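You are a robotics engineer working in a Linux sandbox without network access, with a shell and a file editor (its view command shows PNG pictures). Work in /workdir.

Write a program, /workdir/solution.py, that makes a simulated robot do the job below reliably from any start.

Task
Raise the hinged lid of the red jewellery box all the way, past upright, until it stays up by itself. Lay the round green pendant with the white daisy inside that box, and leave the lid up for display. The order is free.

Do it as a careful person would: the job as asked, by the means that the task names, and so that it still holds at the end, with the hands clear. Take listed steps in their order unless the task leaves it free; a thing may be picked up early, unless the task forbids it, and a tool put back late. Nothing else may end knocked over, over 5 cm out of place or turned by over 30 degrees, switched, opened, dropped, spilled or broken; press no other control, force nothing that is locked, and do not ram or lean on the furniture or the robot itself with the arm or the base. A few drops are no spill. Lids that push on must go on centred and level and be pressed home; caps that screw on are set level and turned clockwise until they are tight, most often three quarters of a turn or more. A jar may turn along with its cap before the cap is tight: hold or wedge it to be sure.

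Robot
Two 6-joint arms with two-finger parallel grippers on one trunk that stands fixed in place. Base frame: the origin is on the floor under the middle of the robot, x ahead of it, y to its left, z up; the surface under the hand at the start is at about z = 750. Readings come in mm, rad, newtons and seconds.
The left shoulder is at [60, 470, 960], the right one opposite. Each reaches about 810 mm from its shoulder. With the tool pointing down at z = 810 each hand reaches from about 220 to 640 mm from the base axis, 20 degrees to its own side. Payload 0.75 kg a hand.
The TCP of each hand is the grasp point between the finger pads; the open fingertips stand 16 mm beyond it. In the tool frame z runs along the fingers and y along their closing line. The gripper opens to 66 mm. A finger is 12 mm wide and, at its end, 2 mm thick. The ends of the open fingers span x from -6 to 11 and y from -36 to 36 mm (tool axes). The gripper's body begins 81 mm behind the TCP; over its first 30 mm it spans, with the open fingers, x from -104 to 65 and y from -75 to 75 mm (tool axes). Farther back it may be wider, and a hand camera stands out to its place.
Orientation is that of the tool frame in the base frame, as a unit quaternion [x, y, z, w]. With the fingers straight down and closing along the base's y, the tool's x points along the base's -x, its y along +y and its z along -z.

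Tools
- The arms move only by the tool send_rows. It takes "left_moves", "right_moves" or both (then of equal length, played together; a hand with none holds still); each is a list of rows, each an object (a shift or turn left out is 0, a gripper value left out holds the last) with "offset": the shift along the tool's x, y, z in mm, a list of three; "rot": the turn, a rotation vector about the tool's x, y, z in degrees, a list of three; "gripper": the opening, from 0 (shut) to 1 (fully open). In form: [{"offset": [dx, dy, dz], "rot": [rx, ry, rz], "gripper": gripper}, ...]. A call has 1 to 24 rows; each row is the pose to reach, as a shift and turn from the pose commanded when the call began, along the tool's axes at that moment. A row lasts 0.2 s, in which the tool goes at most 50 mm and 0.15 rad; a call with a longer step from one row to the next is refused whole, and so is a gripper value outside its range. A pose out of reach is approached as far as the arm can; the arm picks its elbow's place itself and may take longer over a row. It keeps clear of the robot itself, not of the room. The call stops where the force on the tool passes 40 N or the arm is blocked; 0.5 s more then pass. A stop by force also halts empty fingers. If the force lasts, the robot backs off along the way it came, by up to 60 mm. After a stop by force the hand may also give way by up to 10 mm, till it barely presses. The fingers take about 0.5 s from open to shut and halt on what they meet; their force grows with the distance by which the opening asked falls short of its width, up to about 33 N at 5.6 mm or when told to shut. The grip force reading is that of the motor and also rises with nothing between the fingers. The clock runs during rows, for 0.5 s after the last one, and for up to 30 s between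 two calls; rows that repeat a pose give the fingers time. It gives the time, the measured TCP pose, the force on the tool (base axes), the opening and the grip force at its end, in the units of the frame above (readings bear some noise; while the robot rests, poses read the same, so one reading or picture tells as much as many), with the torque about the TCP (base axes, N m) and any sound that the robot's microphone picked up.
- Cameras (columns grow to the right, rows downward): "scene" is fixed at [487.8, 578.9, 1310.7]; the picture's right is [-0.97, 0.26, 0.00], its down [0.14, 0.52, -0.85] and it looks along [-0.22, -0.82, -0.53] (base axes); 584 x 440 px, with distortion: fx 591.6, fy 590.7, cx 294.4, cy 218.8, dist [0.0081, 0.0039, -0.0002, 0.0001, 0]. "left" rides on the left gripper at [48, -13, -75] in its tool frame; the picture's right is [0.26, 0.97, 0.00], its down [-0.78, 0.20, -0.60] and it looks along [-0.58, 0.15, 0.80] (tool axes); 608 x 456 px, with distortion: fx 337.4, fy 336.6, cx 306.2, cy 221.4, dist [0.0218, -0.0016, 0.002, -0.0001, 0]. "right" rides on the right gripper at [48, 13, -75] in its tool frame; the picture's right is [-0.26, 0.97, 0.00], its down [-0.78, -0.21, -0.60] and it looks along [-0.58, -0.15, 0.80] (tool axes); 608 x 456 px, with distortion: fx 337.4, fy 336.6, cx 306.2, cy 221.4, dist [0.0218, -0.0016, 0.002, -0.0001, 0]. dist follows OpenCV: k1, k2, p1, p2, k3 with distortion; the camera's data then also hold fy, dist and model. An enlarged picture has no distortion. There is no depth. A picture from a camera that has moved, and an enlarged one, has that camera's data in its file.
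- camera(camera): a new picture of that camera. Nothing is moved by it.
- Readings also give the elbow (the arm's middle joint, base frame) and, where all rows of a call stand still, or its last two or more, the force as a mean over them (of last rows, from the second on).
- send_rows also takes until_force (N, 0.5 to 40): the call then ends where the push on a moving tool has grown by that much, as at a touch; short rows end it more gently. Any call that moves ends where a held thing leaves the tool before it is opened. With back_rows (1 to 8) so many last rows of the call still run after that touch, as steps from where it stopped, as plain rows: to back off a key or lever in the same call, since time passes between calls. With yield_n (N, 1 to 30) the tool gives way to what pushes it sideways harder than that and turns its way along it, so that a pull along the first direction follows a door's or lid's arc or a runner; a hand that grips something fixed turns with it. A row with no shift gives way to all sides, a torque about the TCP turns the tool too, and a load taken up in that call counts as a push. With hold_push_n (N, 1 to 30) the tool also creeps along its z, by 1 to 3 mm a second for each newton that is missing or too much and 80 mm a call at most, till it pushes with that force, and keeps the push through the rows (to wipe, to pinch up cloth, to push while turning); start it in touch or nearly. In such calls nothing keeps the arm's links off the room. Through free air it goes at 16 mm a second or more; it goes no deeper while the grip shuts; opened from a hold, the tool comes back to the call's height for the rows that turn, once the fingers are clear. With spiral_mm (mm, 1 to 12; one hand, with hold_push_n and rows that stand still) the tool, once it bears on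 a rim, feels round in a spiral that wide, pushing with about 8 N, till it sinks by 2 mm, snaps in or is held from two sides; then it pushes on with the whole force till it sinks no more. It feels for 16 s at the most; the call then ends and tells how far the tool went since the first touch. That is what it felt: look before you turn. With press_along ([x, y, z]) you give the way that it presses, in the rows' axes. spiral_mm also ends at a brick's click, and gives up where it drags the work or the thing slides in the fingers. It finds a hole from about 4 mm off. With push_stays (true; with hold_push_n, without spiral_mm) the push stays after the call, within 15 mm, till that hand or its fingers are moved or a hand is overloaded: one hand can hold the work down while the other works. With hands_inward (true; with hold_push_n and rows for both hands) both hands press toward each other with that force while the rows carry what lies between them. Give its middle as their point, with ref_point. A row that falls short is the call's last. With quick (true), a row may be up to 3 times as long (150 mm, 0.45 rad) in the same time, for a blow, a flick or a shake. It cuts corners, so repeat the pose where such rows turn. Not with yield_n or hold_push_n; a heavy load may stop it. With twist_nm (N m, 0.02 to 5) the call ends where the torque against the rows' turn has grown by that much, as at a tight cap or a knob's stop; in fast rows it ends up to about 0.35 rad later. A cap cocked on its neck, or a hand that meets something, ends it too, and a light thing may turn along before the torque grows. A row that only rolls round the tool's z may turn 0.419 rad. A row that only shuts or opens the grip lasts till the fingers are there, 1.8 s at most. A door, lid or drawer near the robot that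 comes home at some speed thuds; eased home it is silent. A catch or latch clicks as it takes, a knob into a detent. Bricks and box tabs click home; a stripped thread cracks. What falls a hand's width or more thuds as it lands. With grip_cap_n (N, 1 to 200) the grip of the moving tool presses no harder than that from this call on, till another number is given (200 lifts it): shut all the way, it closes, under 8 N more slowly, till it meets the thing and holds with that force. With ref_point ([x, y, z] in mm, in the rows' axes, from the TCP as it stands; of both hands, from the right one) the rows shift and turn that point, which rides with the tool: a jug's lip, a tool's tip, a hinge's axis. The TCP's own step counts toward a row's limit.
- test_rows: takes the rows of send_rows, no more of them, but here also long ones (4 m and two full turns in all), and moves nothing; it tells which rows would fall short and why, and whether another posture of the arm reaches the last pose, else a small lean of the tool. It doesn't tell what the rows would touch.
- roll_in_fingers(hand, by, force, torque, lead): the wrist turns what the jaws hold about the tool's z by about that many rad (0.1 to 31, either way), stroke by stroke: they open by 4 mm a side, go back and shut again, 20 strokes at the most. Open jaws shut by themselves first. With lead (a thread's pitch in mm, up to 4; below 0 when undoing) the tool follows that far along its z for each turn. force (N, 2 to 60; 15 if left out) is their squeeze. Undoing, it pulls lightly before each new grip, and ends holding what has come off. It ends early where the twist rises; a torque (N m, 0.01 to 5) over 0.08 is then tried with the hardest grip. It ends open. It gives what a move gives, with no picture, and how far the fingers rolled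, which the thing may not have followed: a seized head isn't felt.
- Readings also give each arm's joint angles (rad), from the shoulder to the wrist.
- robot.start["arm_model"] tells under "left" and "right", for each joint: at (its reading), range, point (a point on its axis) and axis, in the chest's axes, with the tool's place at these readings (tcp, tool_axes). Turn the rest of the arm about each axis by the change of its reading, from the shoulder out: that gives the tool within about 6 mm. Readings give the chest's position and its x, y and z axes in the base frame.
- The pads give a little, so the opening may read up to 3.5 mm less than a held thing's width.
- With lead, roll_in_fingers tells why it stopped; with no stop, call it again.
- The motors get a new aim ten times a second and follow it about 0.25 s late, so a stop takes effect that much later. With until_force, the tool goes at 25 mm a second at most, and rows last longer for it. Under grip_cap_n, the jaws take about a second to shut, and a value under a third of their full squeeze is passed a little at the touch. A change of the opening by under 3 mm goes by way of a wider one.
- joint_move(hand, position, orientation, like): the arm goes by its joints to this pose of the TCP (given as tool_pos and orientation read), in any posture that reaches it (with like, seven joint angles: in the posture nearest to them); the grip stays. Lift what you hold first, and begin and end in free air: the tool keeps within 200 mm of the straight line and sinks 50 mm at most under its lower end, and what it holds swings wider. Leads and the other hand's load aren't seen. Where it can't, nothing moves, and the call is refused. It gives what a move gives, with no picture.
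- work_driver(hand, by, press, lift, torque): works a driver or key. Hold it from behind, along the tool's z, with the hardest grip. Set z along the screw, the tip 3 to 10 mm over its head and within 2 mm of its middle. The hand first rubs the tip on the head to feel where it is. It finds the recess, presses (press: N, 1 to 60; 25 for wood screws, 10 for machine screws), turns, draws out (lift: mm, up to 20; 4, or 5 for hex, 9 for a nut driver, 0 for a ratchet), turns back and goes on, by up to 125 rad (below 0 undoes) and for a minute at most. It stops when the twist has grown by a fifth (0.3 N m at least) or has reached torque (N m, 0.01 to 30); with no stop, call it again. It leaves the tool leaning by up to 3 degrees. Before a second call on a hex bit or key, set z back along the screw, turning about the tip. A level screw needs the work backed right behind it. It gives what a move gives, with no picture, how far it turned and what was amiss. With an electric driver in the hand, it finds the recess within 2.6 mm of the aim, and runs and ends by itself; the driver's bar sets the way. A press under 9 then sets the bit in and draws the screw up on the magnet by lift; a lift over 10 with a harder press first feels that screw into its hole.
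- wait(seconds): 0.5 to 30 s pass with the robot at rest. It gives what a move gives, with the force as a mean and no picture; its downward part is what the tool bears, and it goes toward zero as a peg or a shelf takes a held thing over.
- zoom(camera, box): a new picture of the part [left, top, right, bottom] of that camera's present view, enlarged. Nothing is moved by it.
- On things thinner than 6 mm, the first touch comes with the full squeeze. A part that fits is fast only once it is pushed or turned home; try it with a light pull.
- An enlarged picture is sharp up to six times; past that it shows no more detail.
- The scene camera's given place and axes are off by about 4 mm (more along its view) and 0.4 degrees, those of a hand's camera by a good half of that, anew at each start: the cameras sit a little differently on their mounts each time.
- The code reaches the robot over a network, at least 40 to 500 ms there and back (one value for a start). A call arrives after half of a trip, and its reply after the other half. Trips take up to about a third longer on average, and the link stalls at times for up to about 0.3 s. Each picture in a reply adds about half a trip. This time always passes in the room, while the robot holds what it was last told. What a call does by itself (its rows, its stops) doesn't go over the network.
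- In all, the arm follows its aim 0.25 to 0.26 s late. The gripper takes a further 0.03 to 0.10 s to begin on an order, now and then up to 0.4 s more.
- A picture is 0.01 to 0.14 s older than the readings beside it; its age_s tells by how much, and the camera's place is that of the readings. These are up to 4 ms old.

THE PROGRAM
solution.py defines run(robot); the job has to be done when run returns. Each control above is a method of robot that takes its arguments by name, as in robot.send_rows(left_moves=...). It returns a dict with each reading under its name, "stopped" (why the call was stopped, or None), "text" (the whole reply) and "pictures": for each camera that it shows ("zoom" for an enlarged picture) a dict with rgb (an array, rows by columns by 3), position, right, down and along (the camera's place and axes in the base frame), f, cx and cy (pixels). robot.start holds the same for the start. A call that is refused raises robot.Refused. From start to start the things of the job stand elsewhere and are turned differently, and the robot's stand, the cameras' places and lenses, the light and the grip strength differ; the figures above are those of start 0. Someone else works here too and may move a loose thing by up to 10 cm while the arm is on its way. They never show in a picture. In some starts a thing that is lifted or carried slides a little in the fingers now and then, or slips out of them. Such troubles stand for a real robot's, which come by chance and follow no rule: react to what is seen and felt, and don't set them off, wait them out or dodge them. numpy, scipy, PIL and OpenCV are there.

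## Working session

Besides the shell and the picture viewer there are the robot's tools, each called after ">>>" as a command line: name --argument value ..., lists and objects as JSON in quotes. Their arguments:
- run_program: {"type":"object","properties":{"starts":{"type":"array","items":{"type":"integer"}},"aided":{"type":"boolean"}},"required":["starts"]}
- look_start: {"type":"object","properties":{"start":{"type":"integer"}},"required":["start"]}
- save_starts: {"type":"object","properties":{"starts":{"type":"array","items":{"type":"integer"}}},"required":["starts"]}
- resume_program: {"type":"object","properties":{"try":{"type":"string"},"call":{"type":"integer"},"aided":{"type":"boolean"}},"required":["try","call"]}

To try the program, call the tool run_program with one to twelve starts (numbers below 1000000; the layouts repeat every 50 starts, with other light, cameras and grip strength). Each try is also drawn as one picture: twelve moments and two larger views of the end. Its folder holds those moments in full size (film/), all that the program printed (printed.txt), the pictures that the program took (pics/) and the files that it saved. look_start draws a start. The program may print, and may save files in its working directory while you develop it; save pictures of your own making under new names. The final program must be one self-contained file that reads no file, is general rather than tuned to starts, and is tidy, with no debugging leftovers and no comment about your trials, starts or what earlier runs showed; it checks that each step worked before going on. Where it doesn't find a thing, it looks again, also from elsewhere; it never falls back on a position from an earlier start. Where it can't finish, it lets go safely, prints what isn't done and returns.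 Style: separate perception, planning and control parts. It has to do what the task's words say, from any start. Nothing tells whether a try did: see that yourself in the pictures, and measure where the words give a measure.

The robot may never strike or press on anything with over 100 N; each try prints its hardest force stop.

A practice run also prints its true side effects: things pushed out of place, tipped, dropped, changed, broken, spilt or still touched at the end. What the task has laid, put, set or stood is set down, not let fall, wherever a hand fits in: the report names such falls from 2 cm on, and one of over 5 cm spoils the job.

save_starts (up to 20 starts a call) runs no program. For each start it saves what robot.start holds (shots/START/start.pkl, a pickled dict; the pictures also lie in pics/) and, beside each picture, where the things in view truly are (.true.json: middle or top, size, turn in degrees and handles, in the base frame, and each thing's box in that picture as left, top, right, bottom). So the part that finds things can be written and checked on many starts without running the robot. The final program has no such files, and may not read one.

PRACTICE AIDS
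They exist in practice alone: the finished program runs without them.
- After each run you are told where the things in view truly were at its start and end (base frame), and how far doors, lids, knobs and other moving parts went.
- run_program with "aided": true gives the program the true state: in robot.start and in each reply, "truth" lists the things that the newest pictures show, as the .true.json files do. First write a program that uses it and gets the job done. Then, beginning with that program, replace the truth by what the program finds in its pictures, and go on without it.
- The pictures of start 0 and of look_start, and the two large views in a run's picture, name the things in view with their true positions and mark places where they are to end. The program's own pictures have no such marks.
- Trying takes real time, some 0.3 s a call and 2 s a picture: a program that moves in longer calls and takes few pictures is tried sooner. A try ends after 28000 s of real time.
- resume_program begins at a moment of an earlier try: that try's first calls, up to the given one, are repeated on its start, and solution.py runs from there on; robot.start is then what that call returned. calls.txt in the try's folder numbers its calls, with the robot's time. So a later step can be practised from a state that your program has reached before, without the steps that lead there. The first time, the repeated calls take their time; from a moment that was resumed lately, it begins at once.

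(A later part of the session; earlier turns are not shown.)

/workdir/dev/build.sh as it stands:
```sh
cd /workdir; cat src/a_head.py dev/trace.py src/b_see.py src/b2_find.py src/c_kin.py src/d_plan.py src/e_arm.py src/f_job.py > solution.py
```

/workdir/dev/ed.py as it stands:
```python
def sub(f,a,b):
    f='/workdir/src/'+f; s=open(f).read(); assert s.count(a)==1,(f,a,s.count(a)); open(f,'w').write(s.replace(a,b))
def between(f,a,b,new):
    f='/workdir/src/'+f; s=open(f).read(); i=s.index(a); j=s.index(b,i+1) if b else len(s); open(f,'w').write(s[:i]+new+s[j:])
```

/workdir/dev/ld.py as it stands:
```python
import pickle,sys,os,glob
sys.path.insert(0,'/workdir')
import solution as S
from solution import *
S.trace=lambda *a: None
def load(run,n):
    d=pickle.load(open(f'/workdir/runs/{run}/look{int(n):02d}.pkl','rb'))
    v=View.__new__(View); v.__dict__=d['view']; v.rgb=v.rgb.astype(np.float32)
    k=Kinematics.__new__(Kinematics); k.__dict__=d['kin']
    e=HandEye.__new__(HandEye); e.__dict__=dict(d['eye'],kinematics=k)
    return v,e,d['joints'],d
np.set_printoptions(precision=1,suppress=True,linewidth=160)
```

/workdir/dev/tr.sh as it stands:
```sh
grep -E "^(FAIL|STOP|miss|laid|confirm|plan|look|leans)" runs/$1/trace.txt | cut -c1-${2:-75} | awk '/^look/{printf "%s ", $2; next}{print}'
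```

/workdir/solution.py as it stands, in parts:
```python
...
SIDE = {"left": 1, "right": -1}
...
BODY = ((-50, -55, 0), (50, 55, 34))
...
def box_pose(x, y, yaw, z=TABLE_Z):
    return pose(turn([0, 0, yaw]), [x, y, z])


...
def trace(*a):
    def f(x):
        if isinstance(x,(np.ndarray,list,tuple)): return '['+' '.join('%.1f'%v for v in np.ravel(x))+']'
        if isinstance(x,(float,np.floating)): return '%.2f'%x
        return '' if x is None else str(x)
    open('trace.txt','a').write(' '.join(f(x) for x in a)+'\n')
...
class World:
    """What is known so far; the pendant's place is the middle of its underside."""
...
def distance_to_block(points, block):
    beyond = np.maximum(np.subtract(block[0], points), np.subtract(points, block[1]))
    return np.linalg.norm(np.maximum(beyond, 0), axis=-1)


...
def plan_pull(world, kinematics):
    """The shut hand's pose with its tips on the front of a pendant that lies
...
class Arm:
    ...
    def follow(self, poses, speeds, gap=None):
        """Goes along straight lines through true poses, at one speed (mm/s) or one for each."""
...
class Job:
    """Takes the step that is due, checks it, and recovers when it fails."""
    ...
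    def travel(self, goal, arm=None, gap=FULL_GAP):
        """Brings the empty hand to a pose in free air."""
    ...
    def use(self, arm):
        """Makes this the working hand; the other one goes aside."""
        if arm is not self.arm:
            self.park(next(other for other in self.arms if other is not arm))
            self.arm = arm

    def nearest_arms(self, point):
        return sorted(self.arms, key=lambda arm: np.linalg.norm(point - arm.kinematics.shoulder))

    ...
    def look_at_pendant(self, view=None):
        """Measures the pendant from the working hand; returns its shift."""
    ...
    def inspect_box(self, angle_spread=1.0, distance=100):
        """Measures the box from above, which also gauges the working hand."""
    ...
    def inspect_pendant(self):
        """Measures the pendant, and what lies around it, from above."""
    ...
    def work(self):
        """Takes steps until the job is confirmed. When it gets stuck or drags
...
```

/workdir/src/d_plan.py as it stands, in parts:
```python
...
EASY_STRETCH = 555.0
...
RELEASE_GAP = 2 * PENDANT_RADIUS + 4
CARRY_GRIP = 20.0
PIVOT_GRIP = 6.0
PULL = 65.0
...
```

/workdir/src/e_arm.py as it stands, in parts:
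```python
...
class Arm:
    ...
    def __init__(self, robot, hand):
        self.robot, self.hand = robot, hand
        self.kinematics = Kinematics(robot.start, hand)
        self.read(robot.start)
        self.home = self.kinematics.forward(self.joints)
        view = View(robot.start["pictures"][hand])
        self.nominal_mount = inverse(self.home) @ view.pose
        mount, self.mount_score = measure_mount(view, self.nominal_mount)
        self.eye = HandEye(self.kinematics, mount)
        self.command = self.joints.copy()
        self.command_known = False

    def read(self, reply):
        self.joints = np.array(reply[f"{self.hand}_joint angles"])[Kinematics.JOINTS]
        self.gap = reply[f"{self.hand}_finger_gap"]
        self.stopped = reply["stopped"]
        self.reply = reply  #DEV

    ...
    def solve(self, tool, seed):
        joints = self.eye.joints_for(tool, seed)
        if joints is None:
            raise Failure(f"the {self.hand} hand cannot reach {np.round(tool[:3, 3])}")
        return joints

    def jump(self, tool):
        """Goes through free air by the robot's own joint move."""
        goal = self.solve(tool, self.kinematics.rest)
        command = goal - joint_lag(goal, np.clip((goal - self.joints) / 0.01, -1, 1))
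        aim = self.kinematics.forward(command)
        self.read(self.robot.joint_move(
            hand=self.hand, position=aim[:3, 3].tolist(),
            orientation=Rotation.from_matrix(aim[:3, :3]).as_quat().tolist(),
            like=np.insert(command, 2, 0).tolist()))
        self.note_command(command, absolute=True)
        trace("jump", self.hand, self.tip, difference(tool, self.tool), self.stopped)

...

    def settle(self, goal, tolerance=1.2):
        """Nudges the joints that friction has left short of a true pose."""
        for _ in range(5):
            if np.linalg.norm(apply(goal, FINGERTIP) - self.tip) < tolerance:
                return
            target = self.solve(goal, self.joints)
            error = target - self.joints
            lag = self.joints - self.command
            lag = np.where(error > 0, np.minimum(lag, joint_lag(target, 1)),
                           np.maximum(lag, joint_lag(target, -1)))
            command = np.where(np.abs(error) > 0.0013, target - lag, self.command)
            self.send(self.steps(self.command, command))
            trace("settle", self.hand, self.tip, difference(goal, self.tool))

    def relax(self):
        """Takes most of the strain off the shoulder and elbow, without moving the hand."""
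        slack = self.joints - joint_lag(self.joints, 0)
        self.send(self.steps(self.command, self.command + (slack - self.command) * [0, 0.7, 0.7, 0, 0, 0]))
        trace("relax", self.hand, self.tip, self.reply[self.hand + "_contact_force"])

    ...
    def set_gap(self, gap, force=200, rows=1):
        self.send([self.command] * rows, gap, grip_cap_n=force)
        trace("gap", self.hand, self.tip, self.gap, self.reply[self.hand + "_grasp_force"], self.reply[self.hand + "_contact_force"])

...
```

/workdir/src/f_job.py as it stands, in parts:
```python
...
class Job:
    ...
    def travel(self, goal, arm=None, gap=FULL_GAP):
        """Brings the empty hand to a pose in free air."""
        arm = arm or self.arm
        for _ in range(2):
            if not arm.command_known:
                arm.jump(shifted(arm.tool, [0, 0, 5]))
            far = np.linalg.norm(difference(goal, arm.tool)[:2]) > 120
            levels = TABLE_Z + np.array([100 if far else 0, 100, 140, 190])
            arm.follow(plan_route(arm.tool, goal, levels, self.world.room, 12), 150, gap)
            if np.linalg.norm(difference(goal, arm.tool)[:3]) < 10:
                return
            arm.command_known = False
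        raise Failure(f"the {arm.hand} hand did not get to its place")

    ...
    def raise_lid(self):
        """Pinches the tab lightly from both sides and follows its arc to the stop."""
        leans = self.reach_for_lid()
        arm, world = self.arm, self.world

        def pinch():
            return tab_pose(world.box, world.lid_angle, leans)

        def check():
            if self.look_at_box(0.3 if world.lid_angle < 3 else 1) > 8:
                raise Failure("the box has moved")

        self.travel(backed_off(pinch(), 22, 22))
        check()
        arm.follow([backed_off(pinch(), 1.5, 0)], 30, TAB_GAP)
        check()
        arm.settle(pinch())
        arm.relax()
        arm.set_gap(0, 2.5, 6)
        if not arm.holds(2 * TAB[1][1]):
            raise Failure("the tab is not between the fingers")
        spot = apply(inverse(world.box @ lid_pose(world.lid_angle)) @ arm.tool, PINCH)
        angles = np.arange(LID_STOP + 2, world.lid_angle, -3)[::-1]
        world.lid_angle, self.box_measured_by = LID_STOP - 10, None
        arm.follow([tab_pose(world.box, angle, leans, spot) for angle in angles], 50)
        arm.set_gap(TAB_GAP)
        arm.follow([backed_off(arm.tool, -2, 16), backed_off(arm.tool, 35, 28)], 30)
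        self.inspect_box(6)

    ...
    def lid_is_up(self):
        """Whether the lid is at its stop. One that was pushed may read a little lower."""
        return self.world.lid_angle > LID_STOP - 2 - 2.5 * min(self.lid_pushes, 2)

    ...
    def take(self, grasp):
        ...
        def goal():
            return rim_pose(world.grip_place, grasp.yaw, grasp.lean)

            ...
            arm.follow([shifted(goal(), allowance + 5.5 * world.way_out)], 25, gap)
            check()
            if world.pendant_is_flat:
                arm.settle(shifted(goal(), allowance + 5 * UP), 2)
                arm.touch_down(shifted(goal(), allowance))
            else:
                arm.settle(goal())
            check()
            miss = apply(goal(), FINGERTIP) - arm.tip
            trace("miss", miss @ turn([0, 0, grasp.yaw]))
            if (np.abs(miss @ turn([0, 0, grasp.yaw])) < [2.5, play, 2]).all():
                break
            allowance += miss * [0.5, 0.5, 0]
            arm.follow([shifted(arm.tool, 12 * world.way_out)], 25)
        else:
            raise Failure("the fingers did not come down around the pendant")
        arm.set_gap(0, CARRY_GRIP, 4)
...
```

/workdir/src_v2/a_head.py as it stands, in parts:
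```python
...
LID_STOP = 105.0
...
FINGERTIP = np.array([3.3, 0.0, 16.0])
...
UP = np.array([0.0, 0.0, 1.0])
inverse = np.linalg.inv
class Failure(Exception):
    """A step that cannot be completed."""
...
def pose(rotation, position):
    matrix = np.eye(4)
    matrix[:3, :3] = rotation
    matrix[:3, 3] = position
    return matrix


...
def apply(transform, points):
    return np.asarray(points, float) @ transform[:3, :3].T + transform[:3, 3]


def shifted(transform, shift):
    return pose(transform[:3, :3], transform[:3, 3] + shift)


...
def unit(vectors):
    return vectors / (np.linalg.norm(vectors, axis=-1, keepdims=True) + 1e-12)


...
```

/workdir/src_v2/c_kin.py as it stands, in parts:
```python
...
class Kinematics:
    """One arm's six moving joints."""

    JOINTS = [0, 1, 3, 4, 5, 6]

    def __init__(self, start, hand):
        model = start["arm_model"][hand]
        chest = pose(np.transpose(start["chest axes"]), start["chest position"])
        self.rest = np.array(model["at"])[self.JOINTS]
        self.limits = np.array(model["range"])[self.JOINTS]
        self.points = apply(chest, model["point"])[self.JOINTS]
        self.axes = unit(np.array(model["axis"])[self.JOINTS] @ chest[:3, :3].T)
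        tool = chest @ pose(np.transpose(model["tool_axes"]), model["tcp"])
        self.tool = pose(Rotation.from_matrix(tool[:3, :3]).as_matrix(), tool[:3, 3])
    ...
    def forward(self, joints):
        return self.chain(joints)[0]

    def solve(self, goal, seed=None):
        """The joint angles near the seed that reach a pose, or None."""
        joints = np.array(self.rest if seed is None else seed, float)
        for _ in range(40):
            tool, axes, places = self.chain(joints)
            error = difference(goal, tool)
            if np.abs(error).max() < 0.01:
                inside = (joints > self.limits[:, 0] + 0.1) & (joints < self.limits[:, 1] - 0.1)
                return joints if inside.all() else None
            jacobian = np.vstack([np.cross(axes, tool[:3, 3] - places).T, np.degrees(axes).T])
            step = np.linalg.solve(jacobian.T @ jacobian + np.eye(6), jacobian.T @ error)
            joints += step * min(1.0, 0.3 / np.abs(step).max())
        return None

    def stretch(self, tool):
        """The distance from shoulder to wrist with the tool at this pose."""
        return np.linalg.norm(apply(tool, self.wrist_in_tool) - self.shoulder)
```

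```bash
cd /workdir && for d in runs/018*; do echo -n "${d:14} "; awk '/^box/&&$6>50{printf "%s ",$6}END{print ""}' $d/trace.txt; done; python3 - <<'E'
exec(open('/workdir/dev/ld.py').read())
st=pickle.load(open('/workdir/shots/66/start.pkl','rb'))
k=Kinematics(st,'right')
for e in (0.03,.1,.2,.25,.3,.4,.5,.6,.7,.8,.9): print(e,round(k.stretch(k.forward(np.array([1,.9,e,0,1.9,1]))),1),end=' | ')
E
```

```text
51 103.87 105.02 105.06 104.85 105.74 
55 105.61 105.60 105.30 105.41 
60 103.83 104.24 103.97 104.35 
63 105.18 104.62 105.68 
66 
68 103.65 104.33 104.26 105.76 
69 104.17 103.79 104.55 
74 95.07 102.69 102.34 104.57 104.72 105.27 105.14 105.68 
76 103.59 103.53 103.62 103.33 103.98 
82 104.33 105.31 105.31 105.77 
85 105.20 104.96 105.61 
89 103.98 103.79 105.00 
0.03 603.7 | 0.1 605.1 | 0.2 605.8 | 0.25 605.6 | 0.3 605.0 | 0.4 602.7 | 0.5 598.8 | 0.6 593.5 | 0.7 586.7 | 0.8 578.4 | 0.9 568.6 | 
```

```bash
cd /workdir && python3 - <<'E'
exec(open('dev/ed.py').read())
sub('c_kin.py','''    JOINTS = [0, 1, 3, 4, 5, 6]
''','''    JOINTS = [0, 1, 3, 4, 5, 6]
    POSTURE = (0.8, 0.3, 1.3, 0.0, 1.55, 0.8)  # elbow up, fingers down
''')
sub('c_kin.py','''    def solve(self, goal, seed=None):''','''    def solve(self, goal, seed=POSTURE):''')
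sub('c_kin.py','''np.array(self.rest if seed is None else seed, float)''','''np.array(seed, float)''')
sub('c_kin.py','''        return np.linalg.norm(apply(tool, self.wrist_in_tool) - self.shoulder)
''','''        return np.linalg.norm(apply(tool, self.wrist_in_tool) - self.shoulder)

    def drawn_in(self, tool, stretch):
        """The pose shifted towards the shoulder, if need be, to keep within a stretch."""
        inward = unit(self.shoulder - apply(tool, self.wrist_in_tool))
        return shifted(tool, max(self.stretch(tool) - stretch, 0) * inward)
''')
sub('e_arm.py','self.solve(tool, self.kinematics.rest)','self.solve(tool, Kinematics.POSTURE)')
sub('f_job.py','arm.jump(shifted(arm.tool, [0, 0, 5]))','arm.jump(arm.kinematics.drawn_in(shifted(arm.tool, 5 * UP), EASY_STRETCH))')
between('e_arm.py','    def settle(','            target = self.solve(goal','''    def miss(self, goal):
        """The way from the fingertips to their place in a pose."""
        return apply(goal, FINGERTIP) - self.tip

    def settle(self, goal, tolerance=1.6):
        """Nudges the joints that friction has left short of a true pose."""
        for _ in range(5):
            if np.linalg.norm(self.miss(goal)) < tolerance:
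                return
''')
sub('f_job.py','miss = apply(goal(), FINGERTIP) - arm.tip','miss = arm.miss(goal())')
sub('f_job.py','''        arm.relax()
        arm.set_gap(0, 2.5, 6)''','''        arm.relax()
        if np.linalg.norm(arm.miss(pinch())) > 3.5:
            raise Failure("the fingers did not get to the tab")
        arm.set_gap(0, TAB_GRIP, 6)''')
sub('d_plan.py','CARRY_GRIP = 20.0\n','TAB_GRIP = 2.5\nCARRY_GRIP = 20.0\n')
sub('f_job.py','np.arange(LID_STOP + 2, world','np.arange(LID_STOP + 3.5, world')
sub('f_job.py','LID_STOP - 2 - 2.5 * min(self.lid_pushes, 2)','LID_STOP - 1.5 - 2 * min(self.lid_pushes, 2)')
sub('e_arm.py','''        self.home = self.kinematics.forward(self.joints)
''','')
sub('e_arm.py','inverse(self.home) @','inverse(self.kinematics.forward(self.joints)) @')
E
sh dev/build.sh; python3 dev/pl.py | grep -c -- '--'
```

```text
0
```

>>> run_program --starts '[66,100,103,106,112,117,120,125]'

```text
start 66: the program ran to its end; ended at 76 s after 41 calls; force stops 0; side effects: daisy pendant was let fall 3 cm into its place; picture: runs/020_start66/film.png
truly, at the start (base frame, mm): red jewellery box lid middle [389.0, 120.0, 788.0], turned to -0.0 degrees (shut 0.0, open 105.0); daisy pendant middle [279.0, 89.0, 751.0], turned 59.0 degrees; red jewellery box inside top [390.0, 120.0, 755.0], turned -90.0 degrees; half-painted pendant middle [450.0, -1.0, 751.0], turned -90.0 degrees; red jewellery box middle [390.0, 120.0, 767.0], turned -90.0 degrees; flat paint brush middle [405.0, 335.0, 754.0], turned -98.0 degrees; resin brush middle [438.0, 335.0, 753.0], turned -94.0 degrees; green paint jar middle [518.0, -70.0, 768.0], turned -98.0 degrees; green paint jar lid middle [502.0, -97.0, 755.0], turned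 -90.0 degrees; fine paint brush middle [486.0, -120.0, 753.0], turned 117.0 degrees; mixing dish middle [540.0, 300.0, 763.0], turned -60.0 degrees; yellow pendant middle [480.0, 560.0, 805.0], turned -90.0 degrees; banding wheel middle [480.0, 560.0, 798.0], turned to -0.0 degrees (shut 0.0, open 360.0); square pendant blank middle [600.0, 410.0, 752.0], turned -84.0 degrees; banding wheel base middle [480.0, 560.0, 768.0], turned -90.0 degrees; blue paint jar lid middle [525.0, -275.0, 785.0], turned -80.0 degrees
truly, at the end (base frame, mm): red jewellery box lid middle [468.0, 116.0, 833.0], turned to 105.0 degrees (shut 0.0, open 105.0); daisy pendant middle [393.0, 101.0, 756.0], turned 115.0 degrees; red jewellery box inside top [400.0, 116.0, 755.0], turned -90.0 degrees; flat paint brush middle [405.0, 335.0, 754.0], turned -98.0 degrees; wooden liner brush middle [415.0, -345.0, 753.0], turned 103.0 degrees; sponge middle [430.0, -500.0, 766.0]; resin brush middle [438.0, 335.0, 753.0], turned -94.0 degrees; cotton bud middle [485.0, -360.0, 752.0], turned 70.0 degrees; cotton bud middle [508.0, -385.0, 752.0], turned 81.0 degrees; necklace middle [522.0, -462.0, 752.0], turned -90.0 degrees; blue paint jar lid middle [525.0, -275.0, 785.0], turned -80.0 degrees; blue paint jar middle [525.0, -275.0, 768.0], turned -80.0 degrees; mixing dish middle [540.0, 300.0, 763.0], turned -60.0 degrees; water glass middle [600.0, -365.0, 787.0], turned -90.0 degrees; red jewellery box middle [400.0, 116.0, 767.0], turned -90.0 degrees; fine paint brush middle [486.0, -120.0, 753.0], turned 117.0 degrees
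truly, parts that move: red jewellery box lid turns from 0 (shut) to 105 (open) degrees: -0 at the start, -0 to 105 on the way, 105 at the end; banding wheel turns from 0 (shut) to 360 (open) degrees: -0 at the start, -0 to -0 on the way, -0 at the end
Setback: stopped in row 8 (left hand): the held thing left the tool; the commanded pose is now the measured one
Done: the lid is up and the pendant lies in the box, face up.

start 100: the program ran to its end; ended at 102 s after 58 calls; force stops 0; side effects: none; picture: runs/020_start100/film.png
truly, at the start (base frame, mm): red jewellery box lid middle [439.0, 20.0, 788.0], turned to -0.0 degrees (shut 0.0, open 105.0); daisy pendant middle [300.0, -195.0, 751.0], turned 39.0 degrees; red jewellery box inside top [440.0, 20.0, 755.0], turned -90.0 degrees; red jewellery box middle [440.0, 20.0, 767.0], turned -90.0 degrees; half-painted pendant middle [500.0, -101.0, 751.0], turned -90.0 degrees; flat paint brush middle [455.0, 235.0, 754.0], turned -98.0 degrees; fine paint brush middle [536.0, -220.0, 753.0], turned 117.0 degrees; green paint jar middle [568.0, -170.0, 768.0], turned -98.0 degrees; green paint jar lid middle [552.0, -197.0, 755.0], turned -90.0 degrees; resin brush middle [488.0, 235.0, 753.0], turned -94.0 degrees
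truly, at the end (base frame, mm): red jewellery box lid middle [515.0, 19.0, 833.0], turned to 105.0 degrees (shut 0.0, open 105.0); daisy pendant middle [455.0, 27.0, 756.0], turned -1.0 degrees; red jewellery box inside top [447.0, 19.0, 755.0], turned -90.0 degrees; wooden liner brush middle [465.0, -445.0, 753.0], turned 103.0 degrees; flat paint brush middle [455.0, 235.0, 754.0], turned -98.0 degrees; cotton bud middle [535.0, -460.0, 752.0], turned 70.0 degrees; blue paint jar lid middle [575.0, -375.0, 785.0], turned -80.0 degrees; sponge middle [480.0, -600.0, 766.0]; resin brush middle [488.0, 235.0, 753.0], turned -94.0 degrees; blue paint jar middle [575.0, -375.0, 768.0], turned -80.0 degrees; cotton bud middle [558.0, -485.0, 752.0], turned 81.0 degrees; fine paint brush middle [536.0, -220.0, 753.0], turned 117.0 degrees; green paint jar lid middle [552.0, -197.0, 755.0], turned -90.0 degrees; water glass middle [650.0, -465.0, 787.0], turned -90.0 degrees; green paint jar middle [568.0, -170.0, 768.0], turned -98.0 degrees; half-painted pendant middle [500.0, -101.0, 751.0], turned -90.0 degrees
truly, parts that move: red jewellery box lid turns from 0 (shut) to 105 (open) degrees: -0 at the start, -0 to 105 on the way, 105 at the end; banding wheel turns from 0 (shut) to 360 (open) degrees: -0 at the start, -0 to -0 on the way, -0 at the end
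Done: the lid is up and the pendant lies in the box, face up.

start 103: the program ran to its end; ended at 90 s after 65 calls; force stops 0; side effects: daisy pendant was let fall 3 cm into its place; picture: runs/020_start103/film.png
truly, at the start (base frame, mm): red jewellery box lid middle [489.0, -30.0, 788.0], turned to -0.0 degrees (shut 0.0, open 105.0); daisy pendant middle [309.0, -126.0, 751.0], turned -148.0 degrees; red jewellery box inside top [490.0, -30.0, 755.0], turned -90.0 degrees; flat paint brush middle [505.0, 185.0, 754.0], turned -98.0 degrees; red jewellery box middle [490.0, -30.0, 767.0], turned -90.0 degrees; resin brush middle [538.0, 185.0, 753.0], turned -94.0 degrees; half-painted pendant middle [550.0, -151.0, 751.0], turned -90.0 degrees; mixing dish middle [640.0, 150.0, 763.0], turned -60.0 degrees; fine paint brush middle [586.0, -270.0, 753.0], turned 117.0 degrees; green paint jar middle [618.0, -220.0, 768.0], turned -98.0 degrees; green paint jar lid middle [602.0, -247.0, 755.0], turned -90.0 degrees; banding wheel middle [580.0, 410.0, 798.0], turned to -0.0 degrees (shut 0.0, open 360.0)
truly, at the end (base frame, mm): red jewellery box lid middle [564.0, -28.0, 833.0], turned to 104.8 degrees (shut 0.0, open 105.0); daisy pendant middle [501.0, -25.0, 756.0], turned -180.0 degrees; red jewellery box inside top [496.0, -28.0, 755.0], turned -90.0 degrees; pencil middle [480.0, 470.0, 754.0], turned -86.0 degrees; wooden liner brush middle [515.0, -495.0, 753.0], turned 103.0 degrees; banding wheel middle [580.0, 410.0, 798.0], turned to -0.0 degrees (shut 0.0, open 360.0); banding wheel base middle [580.0, 410.0, 768.0], turned -90.0 degrees; flat paint brush middle [505.0, 185.0, 754.0], turned -98.0 degrees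; blue paint jar lid middle [625.0, -425.0, 785.0], turned -80.0 degrees; cotton bud middle [585.0, -510.0, 752.0], turned 70.0 degrees; resin brush middle [538.0, 185.0, 753.0], turned -94.0 degrees; fine paint brush middle [586.0, -270.0, 753.0], turned 117.0 degrees; blue paint jar middle [625.0, -425.0, 768.0], turned -80.0 degrees; sponge middle [530.0, -650.0, 766.0]; green paint jar lid middle [602.0, -247.0, 755.0], turned -90.0 degrees; cotton bud middle [608.0, -535.0, 752.0], turned 81.0 degrees
truly, parts that move: red jewellery box lid turns from 0 (shut) to 105 (open) degrees: -0 at the start, -0 to 105 on the way, 104.8 at the end; banding wheel turns from 0 (shut) to 360 (open) degrees: -0 at the start, -0 to -0 on the way, -0 at the end
Setback: the pendant has moved
Setback: stopped in row 9 (right hand): the held thing left the tool; the commanded pose is now the measured one
Setback: stopped in row 9 (right hand): the held thing left the tool; the commanded pose is now the measured one
Done: the lid is up and the pendant lies in the box, face up.

start 106: the program ran to its end; ended at 112 s after 57 calls; force stops 0; side effects: none; picture: runs/020_start106/film.png
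truly, at the start (base frame, mm): red jewellery box lid middle [439.0, 20.0, 788.0], turned to -0.0 degrees (shut 0.0, open 105.0); daisy pendant middle [272.0, -121.0, 751.0], turned -164.0 degrees; red jewellery box inside top [440.0, 20.0, 755.0], turned -90.0 degrees; flat paint brush middle [455.0, 235.0, 754.0], turned -98.0 degrees; resin brush middle [488.0, 235.0, 753.0], turned -94.0 degrees; red jewellery box middle [440.0, 20.0, 767.0], turned -90.0 degrees; mixing dish middle [590.0, 200.0, 763.0], turned -60.0 degrees; yellow pendant middle [530.0, 460.0, 805.0], turned -90.0 degrees; banding wheel middle [530.0, 460.0, 798.0], turned to -0.0 degrees (shut 0.0, open 360.0); square pendant blank middle [650.0, 310.0, 752.0], turned -84.0 degrees; half-painted pendant middle [500.0, -101.0, 751.0], turned -90.0 degrees; orange paint jar lid middle [714.0, 103.0, 785.0], turned -124.0 degrees; orange paint jar middle [714.0, 103.0, 768.0], turned -124.0 degrees; yellow paint jar lid middle [705.0, 28.0, 785.0], turned -68.0 degrees; pencil middle [430.0, 520.0, 754.0], turned -86.0 degrees; brush pot middle [750.0, 200.0, 797.0], turned -90.0 degrees
truly, at the end (base frame, mm): red jewellery box lid middle [511.0, 18.0, 833.0], turned to 105.0 degrees (shut 0.0, open 105.0); daisy pendant middle [450.0, 27.0, 756.0], turned 178.0 degrees; red jewellery box inside top [443.0, 18.0, 755.0], turned -90.0 degrees; wooden liner brush middle [465.0, -445.0, 753.0], turned 103.0 degrees; flat paint brush middle [455.0, 235.0, 754.0], turned -98.0 degrees; cotton bud middle [535.0, -460.0, 752.0], turned 70.0 degrees; resin brush middle [488.0, 235.0, 753.0], turned -94.0 degrees; blue paint jar lid middle [575.0, -375.0, 785.0], turned -80.0 degrees; sponge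 middle [480.0, -600.0, 766.0]; blue paint jar middle [575.0, -375.0, 768.0], turned -80.0 degrees; cotton bud middle [558.0, -485.0, 752.0], turned 81.0 degrees; fine paint brush middle [536.0, -220.0, 753.0], turned 117.0 degrees; necklace middle [572.0, -562.0, 752.0], turned -90.0 degrees; green paint jar lid middle [552.0, -197.0, 755.0], turned -90.0 degrees; green paint jar middle [568.0, -170.0, 768.0], turned -98.0 degrees; water glass middle [650.0, -465.0, 787.0], turned -90.0 degrees
truly, parts that move: red jewellery box lid turns from 0 (shut) to 105 (open) degrees: -0 at the start, -0 to 105 on the way, 105 at the end; banding wheel turns from 0 (shut) to 360 (open) degrees: -0 at the start, -0 to -0 on the way, -0 at the end
Setback: the pendant has moved
Done: the lid is up and the pendant lies in the box, face up.

start 112: the program ran to its end; ended at 125 s after 82 calls; force stops 0; side effects: none; picture: runs/020_start112/film.png
truly, at the start (base frame, mm): red jewellery box lid middle [389.0, 70.0, 788.0], turned to -0.0 degrees (shut 0.0, open 105.0); daisy pendant middle [308.0, -105.0, 751.0], turned 64.0 degrees; red jewellery box inside top [390.0, 70.0, 755.0], turned -90.0 degrees; half-painted pendant middle [450.0, -51.0, 751.0], turned -90.0 degrees; fine paint brush middle [486.0, -170.0, 753.0], turned 117.0 degrees; green paint jar middle [518.0, -120.0, 768.0], turned -98.0 degrees; green paint jar lid middle [502.0, -147.0, 755.0], turned -90.0 degrees; red jewellery box middle [390.0, 70.0, 767.0], turned -90.0 degrees; blue paint jar lid middle [525.0, -325.0, 785.0], turned -80.0 degrees; flat paint brush middle [405.0, 285.0, 754.0], turned -98.0 degrees; blue paint jar middle [525.0, -325.0, 768.0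], turned -80.0 degrees; resin brush middle [438.0, 285.0, 753.0], turned -94.0 degrees; wooden liner brush middle [415.0, -395.0, 753.0], turned 103.0 degrees; red and white earring middle [597.0, -224.0, 751.0], turned 122.0 degrees; mixing dish middle [540.0, 250.0, 763.0], turned -60.0 degrees; red and green earring middle [638.0, -276.0, 751.0], turned -70.0 degrees
truly, at the end (base frame, mm): red jewellery box lid middle [462.0, 66.0, 833.0], turned to 104.2 degrees (shut 0.0, open 105.0); daisy pendant middle [406.0, 75.0, 756.0], turned 22.0 degrees; red jewellery box inside top [394.0, 67.0, 755.0], turned -91.0 degrees; wooden liner brush middle [415.0, -395.0, 753.0], turned 103.0 degrees; flat paint brush middle [405.0, 285.0, 754.0], turned -98.0 degrees; resin brush middle [438.0, 285.0, 753.0], turned -94.0 degrees; sponge middle [430.0, -550.0, 766.0]; cotton bud middle [485.0, -410.0, 752.0], turned 70.0 degrees; blue paint jar lid middle [525.0, -325.0, 785.0], turned -80.0 degrees; cotton bud middle [508.0, -435.0, 752.0], turned 81.0 degrees; blue paint jar middle [525.0, -325.0, 768.0], turned -80.0 degrees; necklace middle [522.0, -512.0, 752.0], turned -90.0 degrees; mixing dish middle [540.0, 250.0, 763.0], turned -60.0 degrees; water glass middle [600.0, -415.0, 787.0], turned -90.0 degrees; fine paint brush middle [486.0, -170.0, 753.0], turned 117.0 degrees; green paint jar lid middle [502.0, -147.0, 755.0], turned -90.0 degrees
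truly, parts that move: red jewellery box lid turns from 0 (shut) to 105 (open) degrees: -0 at the start, -0 to 105 on the way, 104.2 at the end; banding wheel turns from 0 (shut) to 360 (open) degrees: -0 at the start, -0 to -0 on the way, -0 at the end
Setback: stopped in row 9 (right hand): the held thing left the tool; the commanded pose is now the measured one
Done: the lid is up and the pendant lies in the box, face up.

start 117: the program ran to its end; ended at 164 s after 89 calls; force stops 0; side effects: none; picture: runs/020_start117/film.png
truly, at the start (base frame, mm): red jewellery box lid middle [439.0, 120.0, 788.0], turned to -0.0 degrees (shut 0.0, open 105.0); daisy pendant middle [284.0, -126.0, 751.0], turned 166.0 degrees; red jewellery box inside top [440.0, 120.0, 755.0], turned -90.0 degrees; half-painted pendant middle [500.0, -1.0, 751.0], turned -90.0 degrees; fine paint brush middle [536.0, -120.0, 753.0], turned 117.0 degrees; green paint jar lid middle [552.0, -97.0, 755.0], turned -90.0 degrees; green paint jar middle [568.0, -70.0, 768.0], turned -98.0 degrees; red jewellery box middle [440.0, 120.0, 767.0], turned -90.0 degrees; flat paint brush middle [455.0, 335.0, 754.0], turned -98.0 degrees; blue paint jar lid middle [575.0, -275.0, 785.0], turned -80.0 degrees; wooden liner brush middle [465.0, -345.0, 753.0], turned 103.0 degrees; resin brush middle [488.0, 335.0, 753.0], turned -94.0 degrees; blue paint jar middle [575.0, -275.0, 768.0], turned -80.0 degrees; red and white earring middle [647.0, -174.0, 751.0], turned 122.0 degrees; cotton bud middle [535.0, -360.0, 752.0], turned 70.0 degrees; mixing dish middle [590.0, 300.0, 763.0], turned -60.0 degrees
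truly, at the end (base frame, mm): red jewellery box lid middle [519.0, 122.0, 833.0], turned to 105.0 degrees (shut 0.0, open 105.0); daisy pendant middle [461.0, 115.0, 756.0], turned -169.0 degrees; red jewellery box inside top [451.0, 122.0, 755.0], turned -90.0 degrees; wooden liner brush middle [465.0, -345.0, 753.0], turned 103.0 degrees; flat paint brush middle [455.0, 335.0, 754.0], turned -98.0 degrees; sponge middle [480.0, -500.0, 766.0]; resin brush middle [488.0, 335.0, 753.0], turned -94.0 degrees; cotton bud middle [535.0, -360.0, 752.0], turned 70.0 degrees; cotton bud middle [558.0, -385.0, 752.0], turned 81.0 degrees; blue paint jar lid middle [575.0, -275.0, 785.0], turned -80.0 degrees; necklace middle [572.0, -462.0, 752.0], turned -90.0 degrees; blue paint jar middle [575.0, -275.0, 768.0], turned -80.0 degrees; mixing dish middle [590.0, 300.0, 763.0], turned -60.0 degrees; red jewellery box middle [451.0, 122.0, 767.0], turned -90.0 degrees; water glass middle [650.0, -365.0, 787.0], turned -90.0 degrees; fine paint brush middle [536.0, -120.0, 753.0], turned 117.0 degrees
truly, parts that move: red jewellery box lid turns from 0 (shut) to 105 (open) degrees: -0 at the start, -0 to 105 on the way, 105 at the end; banding wheel turns from 0 (shut) to 360 (open) degrees: -0 at the start, -0 to -0 on the way, -0 at the end
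Setback: the pendant is not where it was
Done: the lid is up and the pendant lies in the box, face up.

start 120: the program ran to its end; ended at 88 s after 46 calls; force stops 0; side effects: none; picture: runs/020_start120/film.png
truly, at the start (base frame, mm): red jewellery box lid middle [389.0, 120.0, 788.0], turned to -0.0 degrees (shut 0.0, open 105.0); daisy pendant middle [251.0, 5.0, 751.0], turned 125.0 degrees; red jewellery box inside top [390.0, 120.0, 755.0], turned -90.0 degrees; flat paint brush middle [405.0, 335.0, 754.0], turned -98.0 degrees; resin brush middle [438.0, 335.0, 753.0], turned -94.0 degrees; yellow pendant middle [480.0, 560.0, 805.0], turned -90.0 degrees; mixing dish middle [540.0, 300.0, 763.0], turned -60.0 degrees; banding wheel middle [480.0, 560.0, 798.0], turned to -0.0 degrees (shut 0.0, open 360.0); banding wheel base middle [480.0, 560.0, 768.0], turned -90.0 degrees; square pendant blank middle [600.0, 410.0, 752.0], turned -84.0 degrees; red jewellery box middle [390.0, 120.0, 767.0], turned -90.0 degrees; half-painted pendant middle [450.0, -1.0, 751.0], turned -90.0 degrees; fine paint brush middle [486.0, -120.0, 753.0], turned 117.0 degrees; pencil middle [380.0, 620.0, 754.0], turned -86.0 degrees; green paint jar middle [518.0, -70.0, 768.0], turned -98.0 degrees; green paint jar lid middle [502.0, -97.0, 755.0], turned -90.0 degrees
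truly, at the end (base frame, mm): red jewellery box lid middle [460.0, 120.0, 834.0], turned to 103.7 degrees (shut 0.0, open 105.0); daisy pendant middle [403.0, 115.0, 756.0], turned -135.0 degrees; red jewellery box inside top [393.0, 121.0, 755.0], turned -91.0 degrees; flat paint brush middle [405.0, 335.0, 754.0], turned -98.0 degrees; wooden liner brush middle [415.0, -345.0, 753.0], turned 103.0 degrees; resin brush middle [438.0, 335.0, 753.0], turned -94.0 degrees; sponge middle [430.0, -500.0, 766.0]; cotton bud middle [485.0, -360.0, 752.0], turned 70.0 degrees; banding wheel middle [480.0, 560.0, 798.0], turned to -0.0 degrees (shut 0.0, open 360.0); cotton bud middle [508.0, -385.0, 752.0], turned 81.0 degrees; blue paint jar lid middle [525.0, -275.0, 785.0], turned -80.0 degrees; necklace middle [522.0, -462.0, 752.0], turned -90.0 degrees; banding wheel base middle [480.0, 560.0, 768.0], turned -90.0 degrees; pencil middle [380.0, 620.0, 754.0], turned -86.0 degrees; mixing dish middle [540.0, 300.0, 763.0], turned -60.0 degrees; blue paint jar middle [525.0, -275.0, 768.0], turned -80.0 degrees
truly, parts that move: red jewellery box lid turns from 0 (shut) to 105 (open) degrees: -0 at the start, -0 to 105 on the way, 103.7 at the end; banding wheel turns from 0 (shut) to 360 (open) degrees: -0 at the start, -0 to -0 on the way, -0 at the end
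Done: the lid is up and the pendant lies in the box, face up.

start 125: the program ran to its end; ended at 146 s after 97 calls; force stops 0; side effects: none; picture: runs/020_start125/film.png
truly, at the start (base frame, mm): red jewellery box lid middle [389.0, 20.0, 788.0], turned to -0.0 degrees (shut 0.0, open 105.0); daisy pendant middle [286.0, -286.0, 751.0], turned 35.0 degrees; red jewellery box inside top [390.0, 20.0, 755.0], turned -90.0 degrees; red jewellery box middle [390.0, 20.0, 767.0], turned -90.0 degrees; flat paint brush middle [405.0, 235.0, 754.0], turned -98.0 degrees; resin brush middle [438.0, 235.0, 753.0], turned -94.0 degrees; half-painted pendant middle [450.0, -101.0, 751.0], turned -90.0 degrees; mixing dish middle [540.0, 200.0, 763.0], turned -60.0 degrees; fine paint brush middle [486.0, -220.0, 753.0], turned 117.0 degrees; green paint jar middle [518.0, -170.0, 768.0], turned -98.0 degrees; green paint jar lid middle [502.0, -197.0, 755.0], turned -90.0 degrees; blue paint jar lid middle [525.0, -375.0, 785.0], turned -80.0 degrees
truly, at the end (base frame, mm): red jewellery box lid middle [461.0, 18.0, 833.0], turned to 105.0 degrees (shut 0.0, open 105.0); daisy pendant middle [403.0, 26.0, 756.0], turned -33.0 degrees; red jewellery box inside top [393.0, 18.0, 755.0], turned -90.0 degrees; wooden liner brush middle [415.0, -445.0, 753.0], turned 103.0 degrees; yellow pendant middle [480.0, 460.0, 805.0], turned -90.0 degrees; banding wheel middle [480.0, 460.0, 798.0], turned to -0.0 degrees (shut 0.0, open 360.0); pencil middle [380.0, 520.0, 754.0], turned -86.0 degrees; banding wheel base middle [480.0, 460.0, 768.0], turned -90.0 degrees; flat paint brush middle [405.0, 235.0, 754.0], turned -98.0 degrees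; cotton bud middle [485.0, -460.0, 752.0], turned 70.0 degrees; blue paint jar lid middle [525.0, -375.0, 785.0], turned -80.0 degrees; resin brush middle [438.0, 235.0, 753.0], turned -94.0 degrees; blue paint jar middle [525.0, -375.0, 768.0], turned -80.0 degrees; sponge middle [430.0, -600.0, 766.0]; cotton bud middle [508.0, -485.0, 752.0], turned 81.0 degrees; fine paint brush middle [486.0, -220.0, 753.0], turned 117.0 degrees
truly, parts that move: red jewellery box lid turns from 0 (shut) to 105 (open) degrees: -0 at the start, -0 to 105 on the way, 105 at the end; banding wheel turns from 0 (shut) to 360 (open) degrees: -0 at the start, -0 to -0 on the way, -0 at the end
Setback: stopped in row 8 (right hand): the held thing left the tool; the commanded pose is now the measured one
Setback: stopped in row 13 (right hand): the held thing left the tool; the commanded pose is now the measured one
Setback: stopped in row 9 (right hand): the held thing left the tool; the commanded pose is now the measured one
Done: the lid is up and the pendant lies in the box, face up.
```

```bash
cd /workdir && for d in runs/018* runs/020*; do grep -B1 -E "^STOP.*left the tool" $d/trace.txt | grep -v '^--' | awk -v d=${d:14} '/^STOP/{print d,p,"=>",$2,$3,$4,"gap",$5,"row",$18;next}{p=$1" "$2" "$3" "$4" "$5" "$6" "$7}'; done; tail -9 runs/020_start66/calls.txt; sh dev/tr.sh 020_start117 | tail -14
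```

```text
51 box 1.00 1.00 0.00 1.18 104.85 0 => [451.9 66.3 765.6] gap 23.60 row 10
55 gap right [260.4 -100.4 752.0] 46.90 18.90 => [284.5 -68.4 774.3] gap 19.40 row 8
60 gap right [265.7 -116.3 752.8] 47.00 17.20 => [298.5 -61.1 774.3] gap 9.80 row 11
74 gap left [297.3 -113.6 752.0] 46.70 17.10 => [372.9 7.1 789.5] gap 19.40 row 10
74 gap left [360.1 -10.0 752.4] 47.10 17.80 => [400.3 47.7 790.2] gap 19.00 row 10
74 gap left [397.2 37.9 752.1] 47.00 17.80 => [410.0 63.3 791.7] gap 4.90 row 9
103 gap right [358.9 -44.1 754.0] 46.70 19.90 => [396.8 -26.4 792.2] gap 0.00 row 9
103 box 1.00 1.00 0.00 1.03 105.17 0 => [507.6 -23.6 770.4] gap 0.00 row 9
112 gap right [309.2 -106.4 753.2] 46.70 18.20 => [299.6 3.8 772.6] gap 24.70 row 9
125 gap right [286.7 -282.7 753.2] 46.90 18.70 => [290.4 -192.4 770.4] gap 11.30 row 8
125 gap right [289.5 -267.8 752.8] 46.50 17.30 => [292.1 -77.9 776.7] gap 23.60 row 13
125 box 1.00 1.00 0.00 1.26 105.31 0 => [400.2 27.5 772.3] gap 22.80 row 9
66 box 1.00 1.00 0.00 0.95 105.14 0 => [408.5 107.5 780.5] gap 0.20 row 8
33 63.7 s camera
34 64.1 s zoom
35 66.0 s send_rows
36 67.0 s joint_move
37 69.2 s send_rows
38 69.5 s camera
39 71.5 s send_rows
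40 71.7 s camera
41 75.4 s send_rows
0 leans [30.0 45.0 25.0] 0.34
1 2 3 plan left -90.34 20 19.39 [8.0 -8.0 5.0] -40 20 True
4 plan left -80.34 20 14.22 [8.0 -8.0 5.0] -40 20 True
5 FAIL the pendant is not where it was
6 plan right 49.66 0 71.48 [-125.0 -210.0 0.0] 50.00 0 False
7 8 plan right 49.20 0 71.74 [-110.0 -210.0 0.0] 50.00 0 False
9 10 11 miss [-3.7 -1.3 -0.1]
12 13 miss [0.4 -1.2 0.0]
laid [-1.5 -2.1 0.1 -0.5 0.3 -0.1]
14 plan left -60.80 20 64.71 [8.0 -8.0 5.0] -40 20 True
15 16 plan left -60.45 20 63.80 [8.0 -8.0 5.0] -40 20 True
17 18 19 miss [-1.1 0.1 -1.0]
20 laid [-2.3 2.3 -2.2 0.7 0.4 -0.1]
21 22 confirm [8.4 -6.0 5.1] 105.70
```

```bash
cd /workdir && cat > dev/push.py <<'E'

def run(robot):
    job=Job(robot); move=job.move_pendant; n=[0]
    def first_push():
        w=job.world
        if n[0]: return move()
        n[0]=1
        arm=job.nearest_arms(w.pendant)[0]; job.use(arm); job.inspect_box(); job.inspect_pendant()
        press=plan_pull(w,arm.kinematics)
        if press is None: return
        job.travel(shifted(press,[35,0,25])); b=w.pendant; job.look_at_pendant(); press=shifted(press,w.pendant-b)
        d=(190 if b[1]<-100 else 196)-w.pendant[0]
        arm.set_gap(0); arm.follow([shifted(press,s) for s in ([0,0,5],[0,0,-4.5],[d,0,-4.5],[d,0,10],[30,0,25])],20)
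        w.pendant=None; trace('plan pushed',d)
    job.move_pendant=first_push; job.work()
E
sh dev/build.sh; cat dev/push.py >> solution.py; cat > dev/cov.py <<'E'
exec(open('dev/ld.py').read())
st=pickle.load(open(f'shots/0/start.pkl','rb'));K={h:Kinematics(st,h) for h in SIDE}
from multiprocessing import Pool
def f(a):
    b,x,y=a
    w=World();w.box=box_pose(*b,0);w.lid_angle=105;w.pendant=np.array([x,y,750.])
    if distance_to_block(apply(inverse(w.box),w.pendant),BODY)<24: return '#'
    order=sorted(K,key=lambda h:np.linalg.norm(K[h].shoulder-w.pendant))
    for (n,g),h in product((('d',plan_delivery),('r',partial(plan_relay,takers=list(K.values())))),order):
        p=g(w,K[h])
        if p: return n.upper() if p.grasp.room<2 else n
    return 'p' if plan_pull(w,K[order[0]]) is not None else '.'
bs=((395,70),(495,70));ys=range(-380,241,20)
with Pool() as P:
  for x in [160,170,180,190,200,210,220,240,280,320,360,400,420,440,460,480,500,520]:
    print(x,'  '.join(''.join(P.map(f,[(b,x,y) for y in ys])) for b in bs))
E
nproc; time OMP_NUM_THREADS=1 python3 dev/cov.py
```

```text
2
160 ................................  ................................
170 ................................  ................................
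180 pppppppppppppppppppppppppppppppp  pppppppppppppppppppppppppppppppp
190 pppppppppppppppppppppppppppppppp  pppppppppppppppppppppppppppppppp
200 rrrrrrrrrrrrrrrrrrrrrrrrrrrrrrrr  rrrrrrrrrrrrrrrrrrrrrrrrrrrrrrrr
210 rrrrrrrddddddddddddddddddddddddd  rrrrrrrrrrrrrrrddddddddddddddddd
220 rrrrdddddddddddddddddddddddddddd  rrrrrrrrrrrrrrdddddddddddddddddd
240 dddddddddddddddddddddddddddddddd  rrrrrrrrrrrrrddddddddddddddddddd
280 dddddddddddddddddddddddddddddddd  rrrrrrrrrrrrdddddddddddddddddddd
320 dddddddddddddddddddddddddddddddd  rrrrrrrrrrrrrddddddddddddddddddd
360 ddddddddddddddddddd########ddddd  rrrrrrrrrrrrrddddddddddddddddddd
400 ddddddddddddddddddd########ddddd  rrrrrrrrrrrrrrrddddddddddddddddd
420 ddddddddddddddddddd########ddddd  rrrrrrrrrrrrrrrddddddddddddddddd
440 ddddddddddddddddddd########ddddd  rrrrrrrrrrrrrrrrddd########ddddd
460 ddddddddddddddddddr########ddddd  rrrrrrrrrrrrrrrrrdr########ddddd
480 ddddddddddddddddddrrRRRRRRrrdddd  rrrrrrrrrrrrrrrrrrr########ddddd
500 dddddddddddddddddddRRRRRRRrddddd  rrrrrrrrrrrrrrrrrrr########ddddd
520 dddddddddddddddddddRRRRRrrdddddd  rrrrrrrrrrrrrrrrrrr########ddddd
real	3m5.798s
user	5m58.203s
sys	0m0.186s
```

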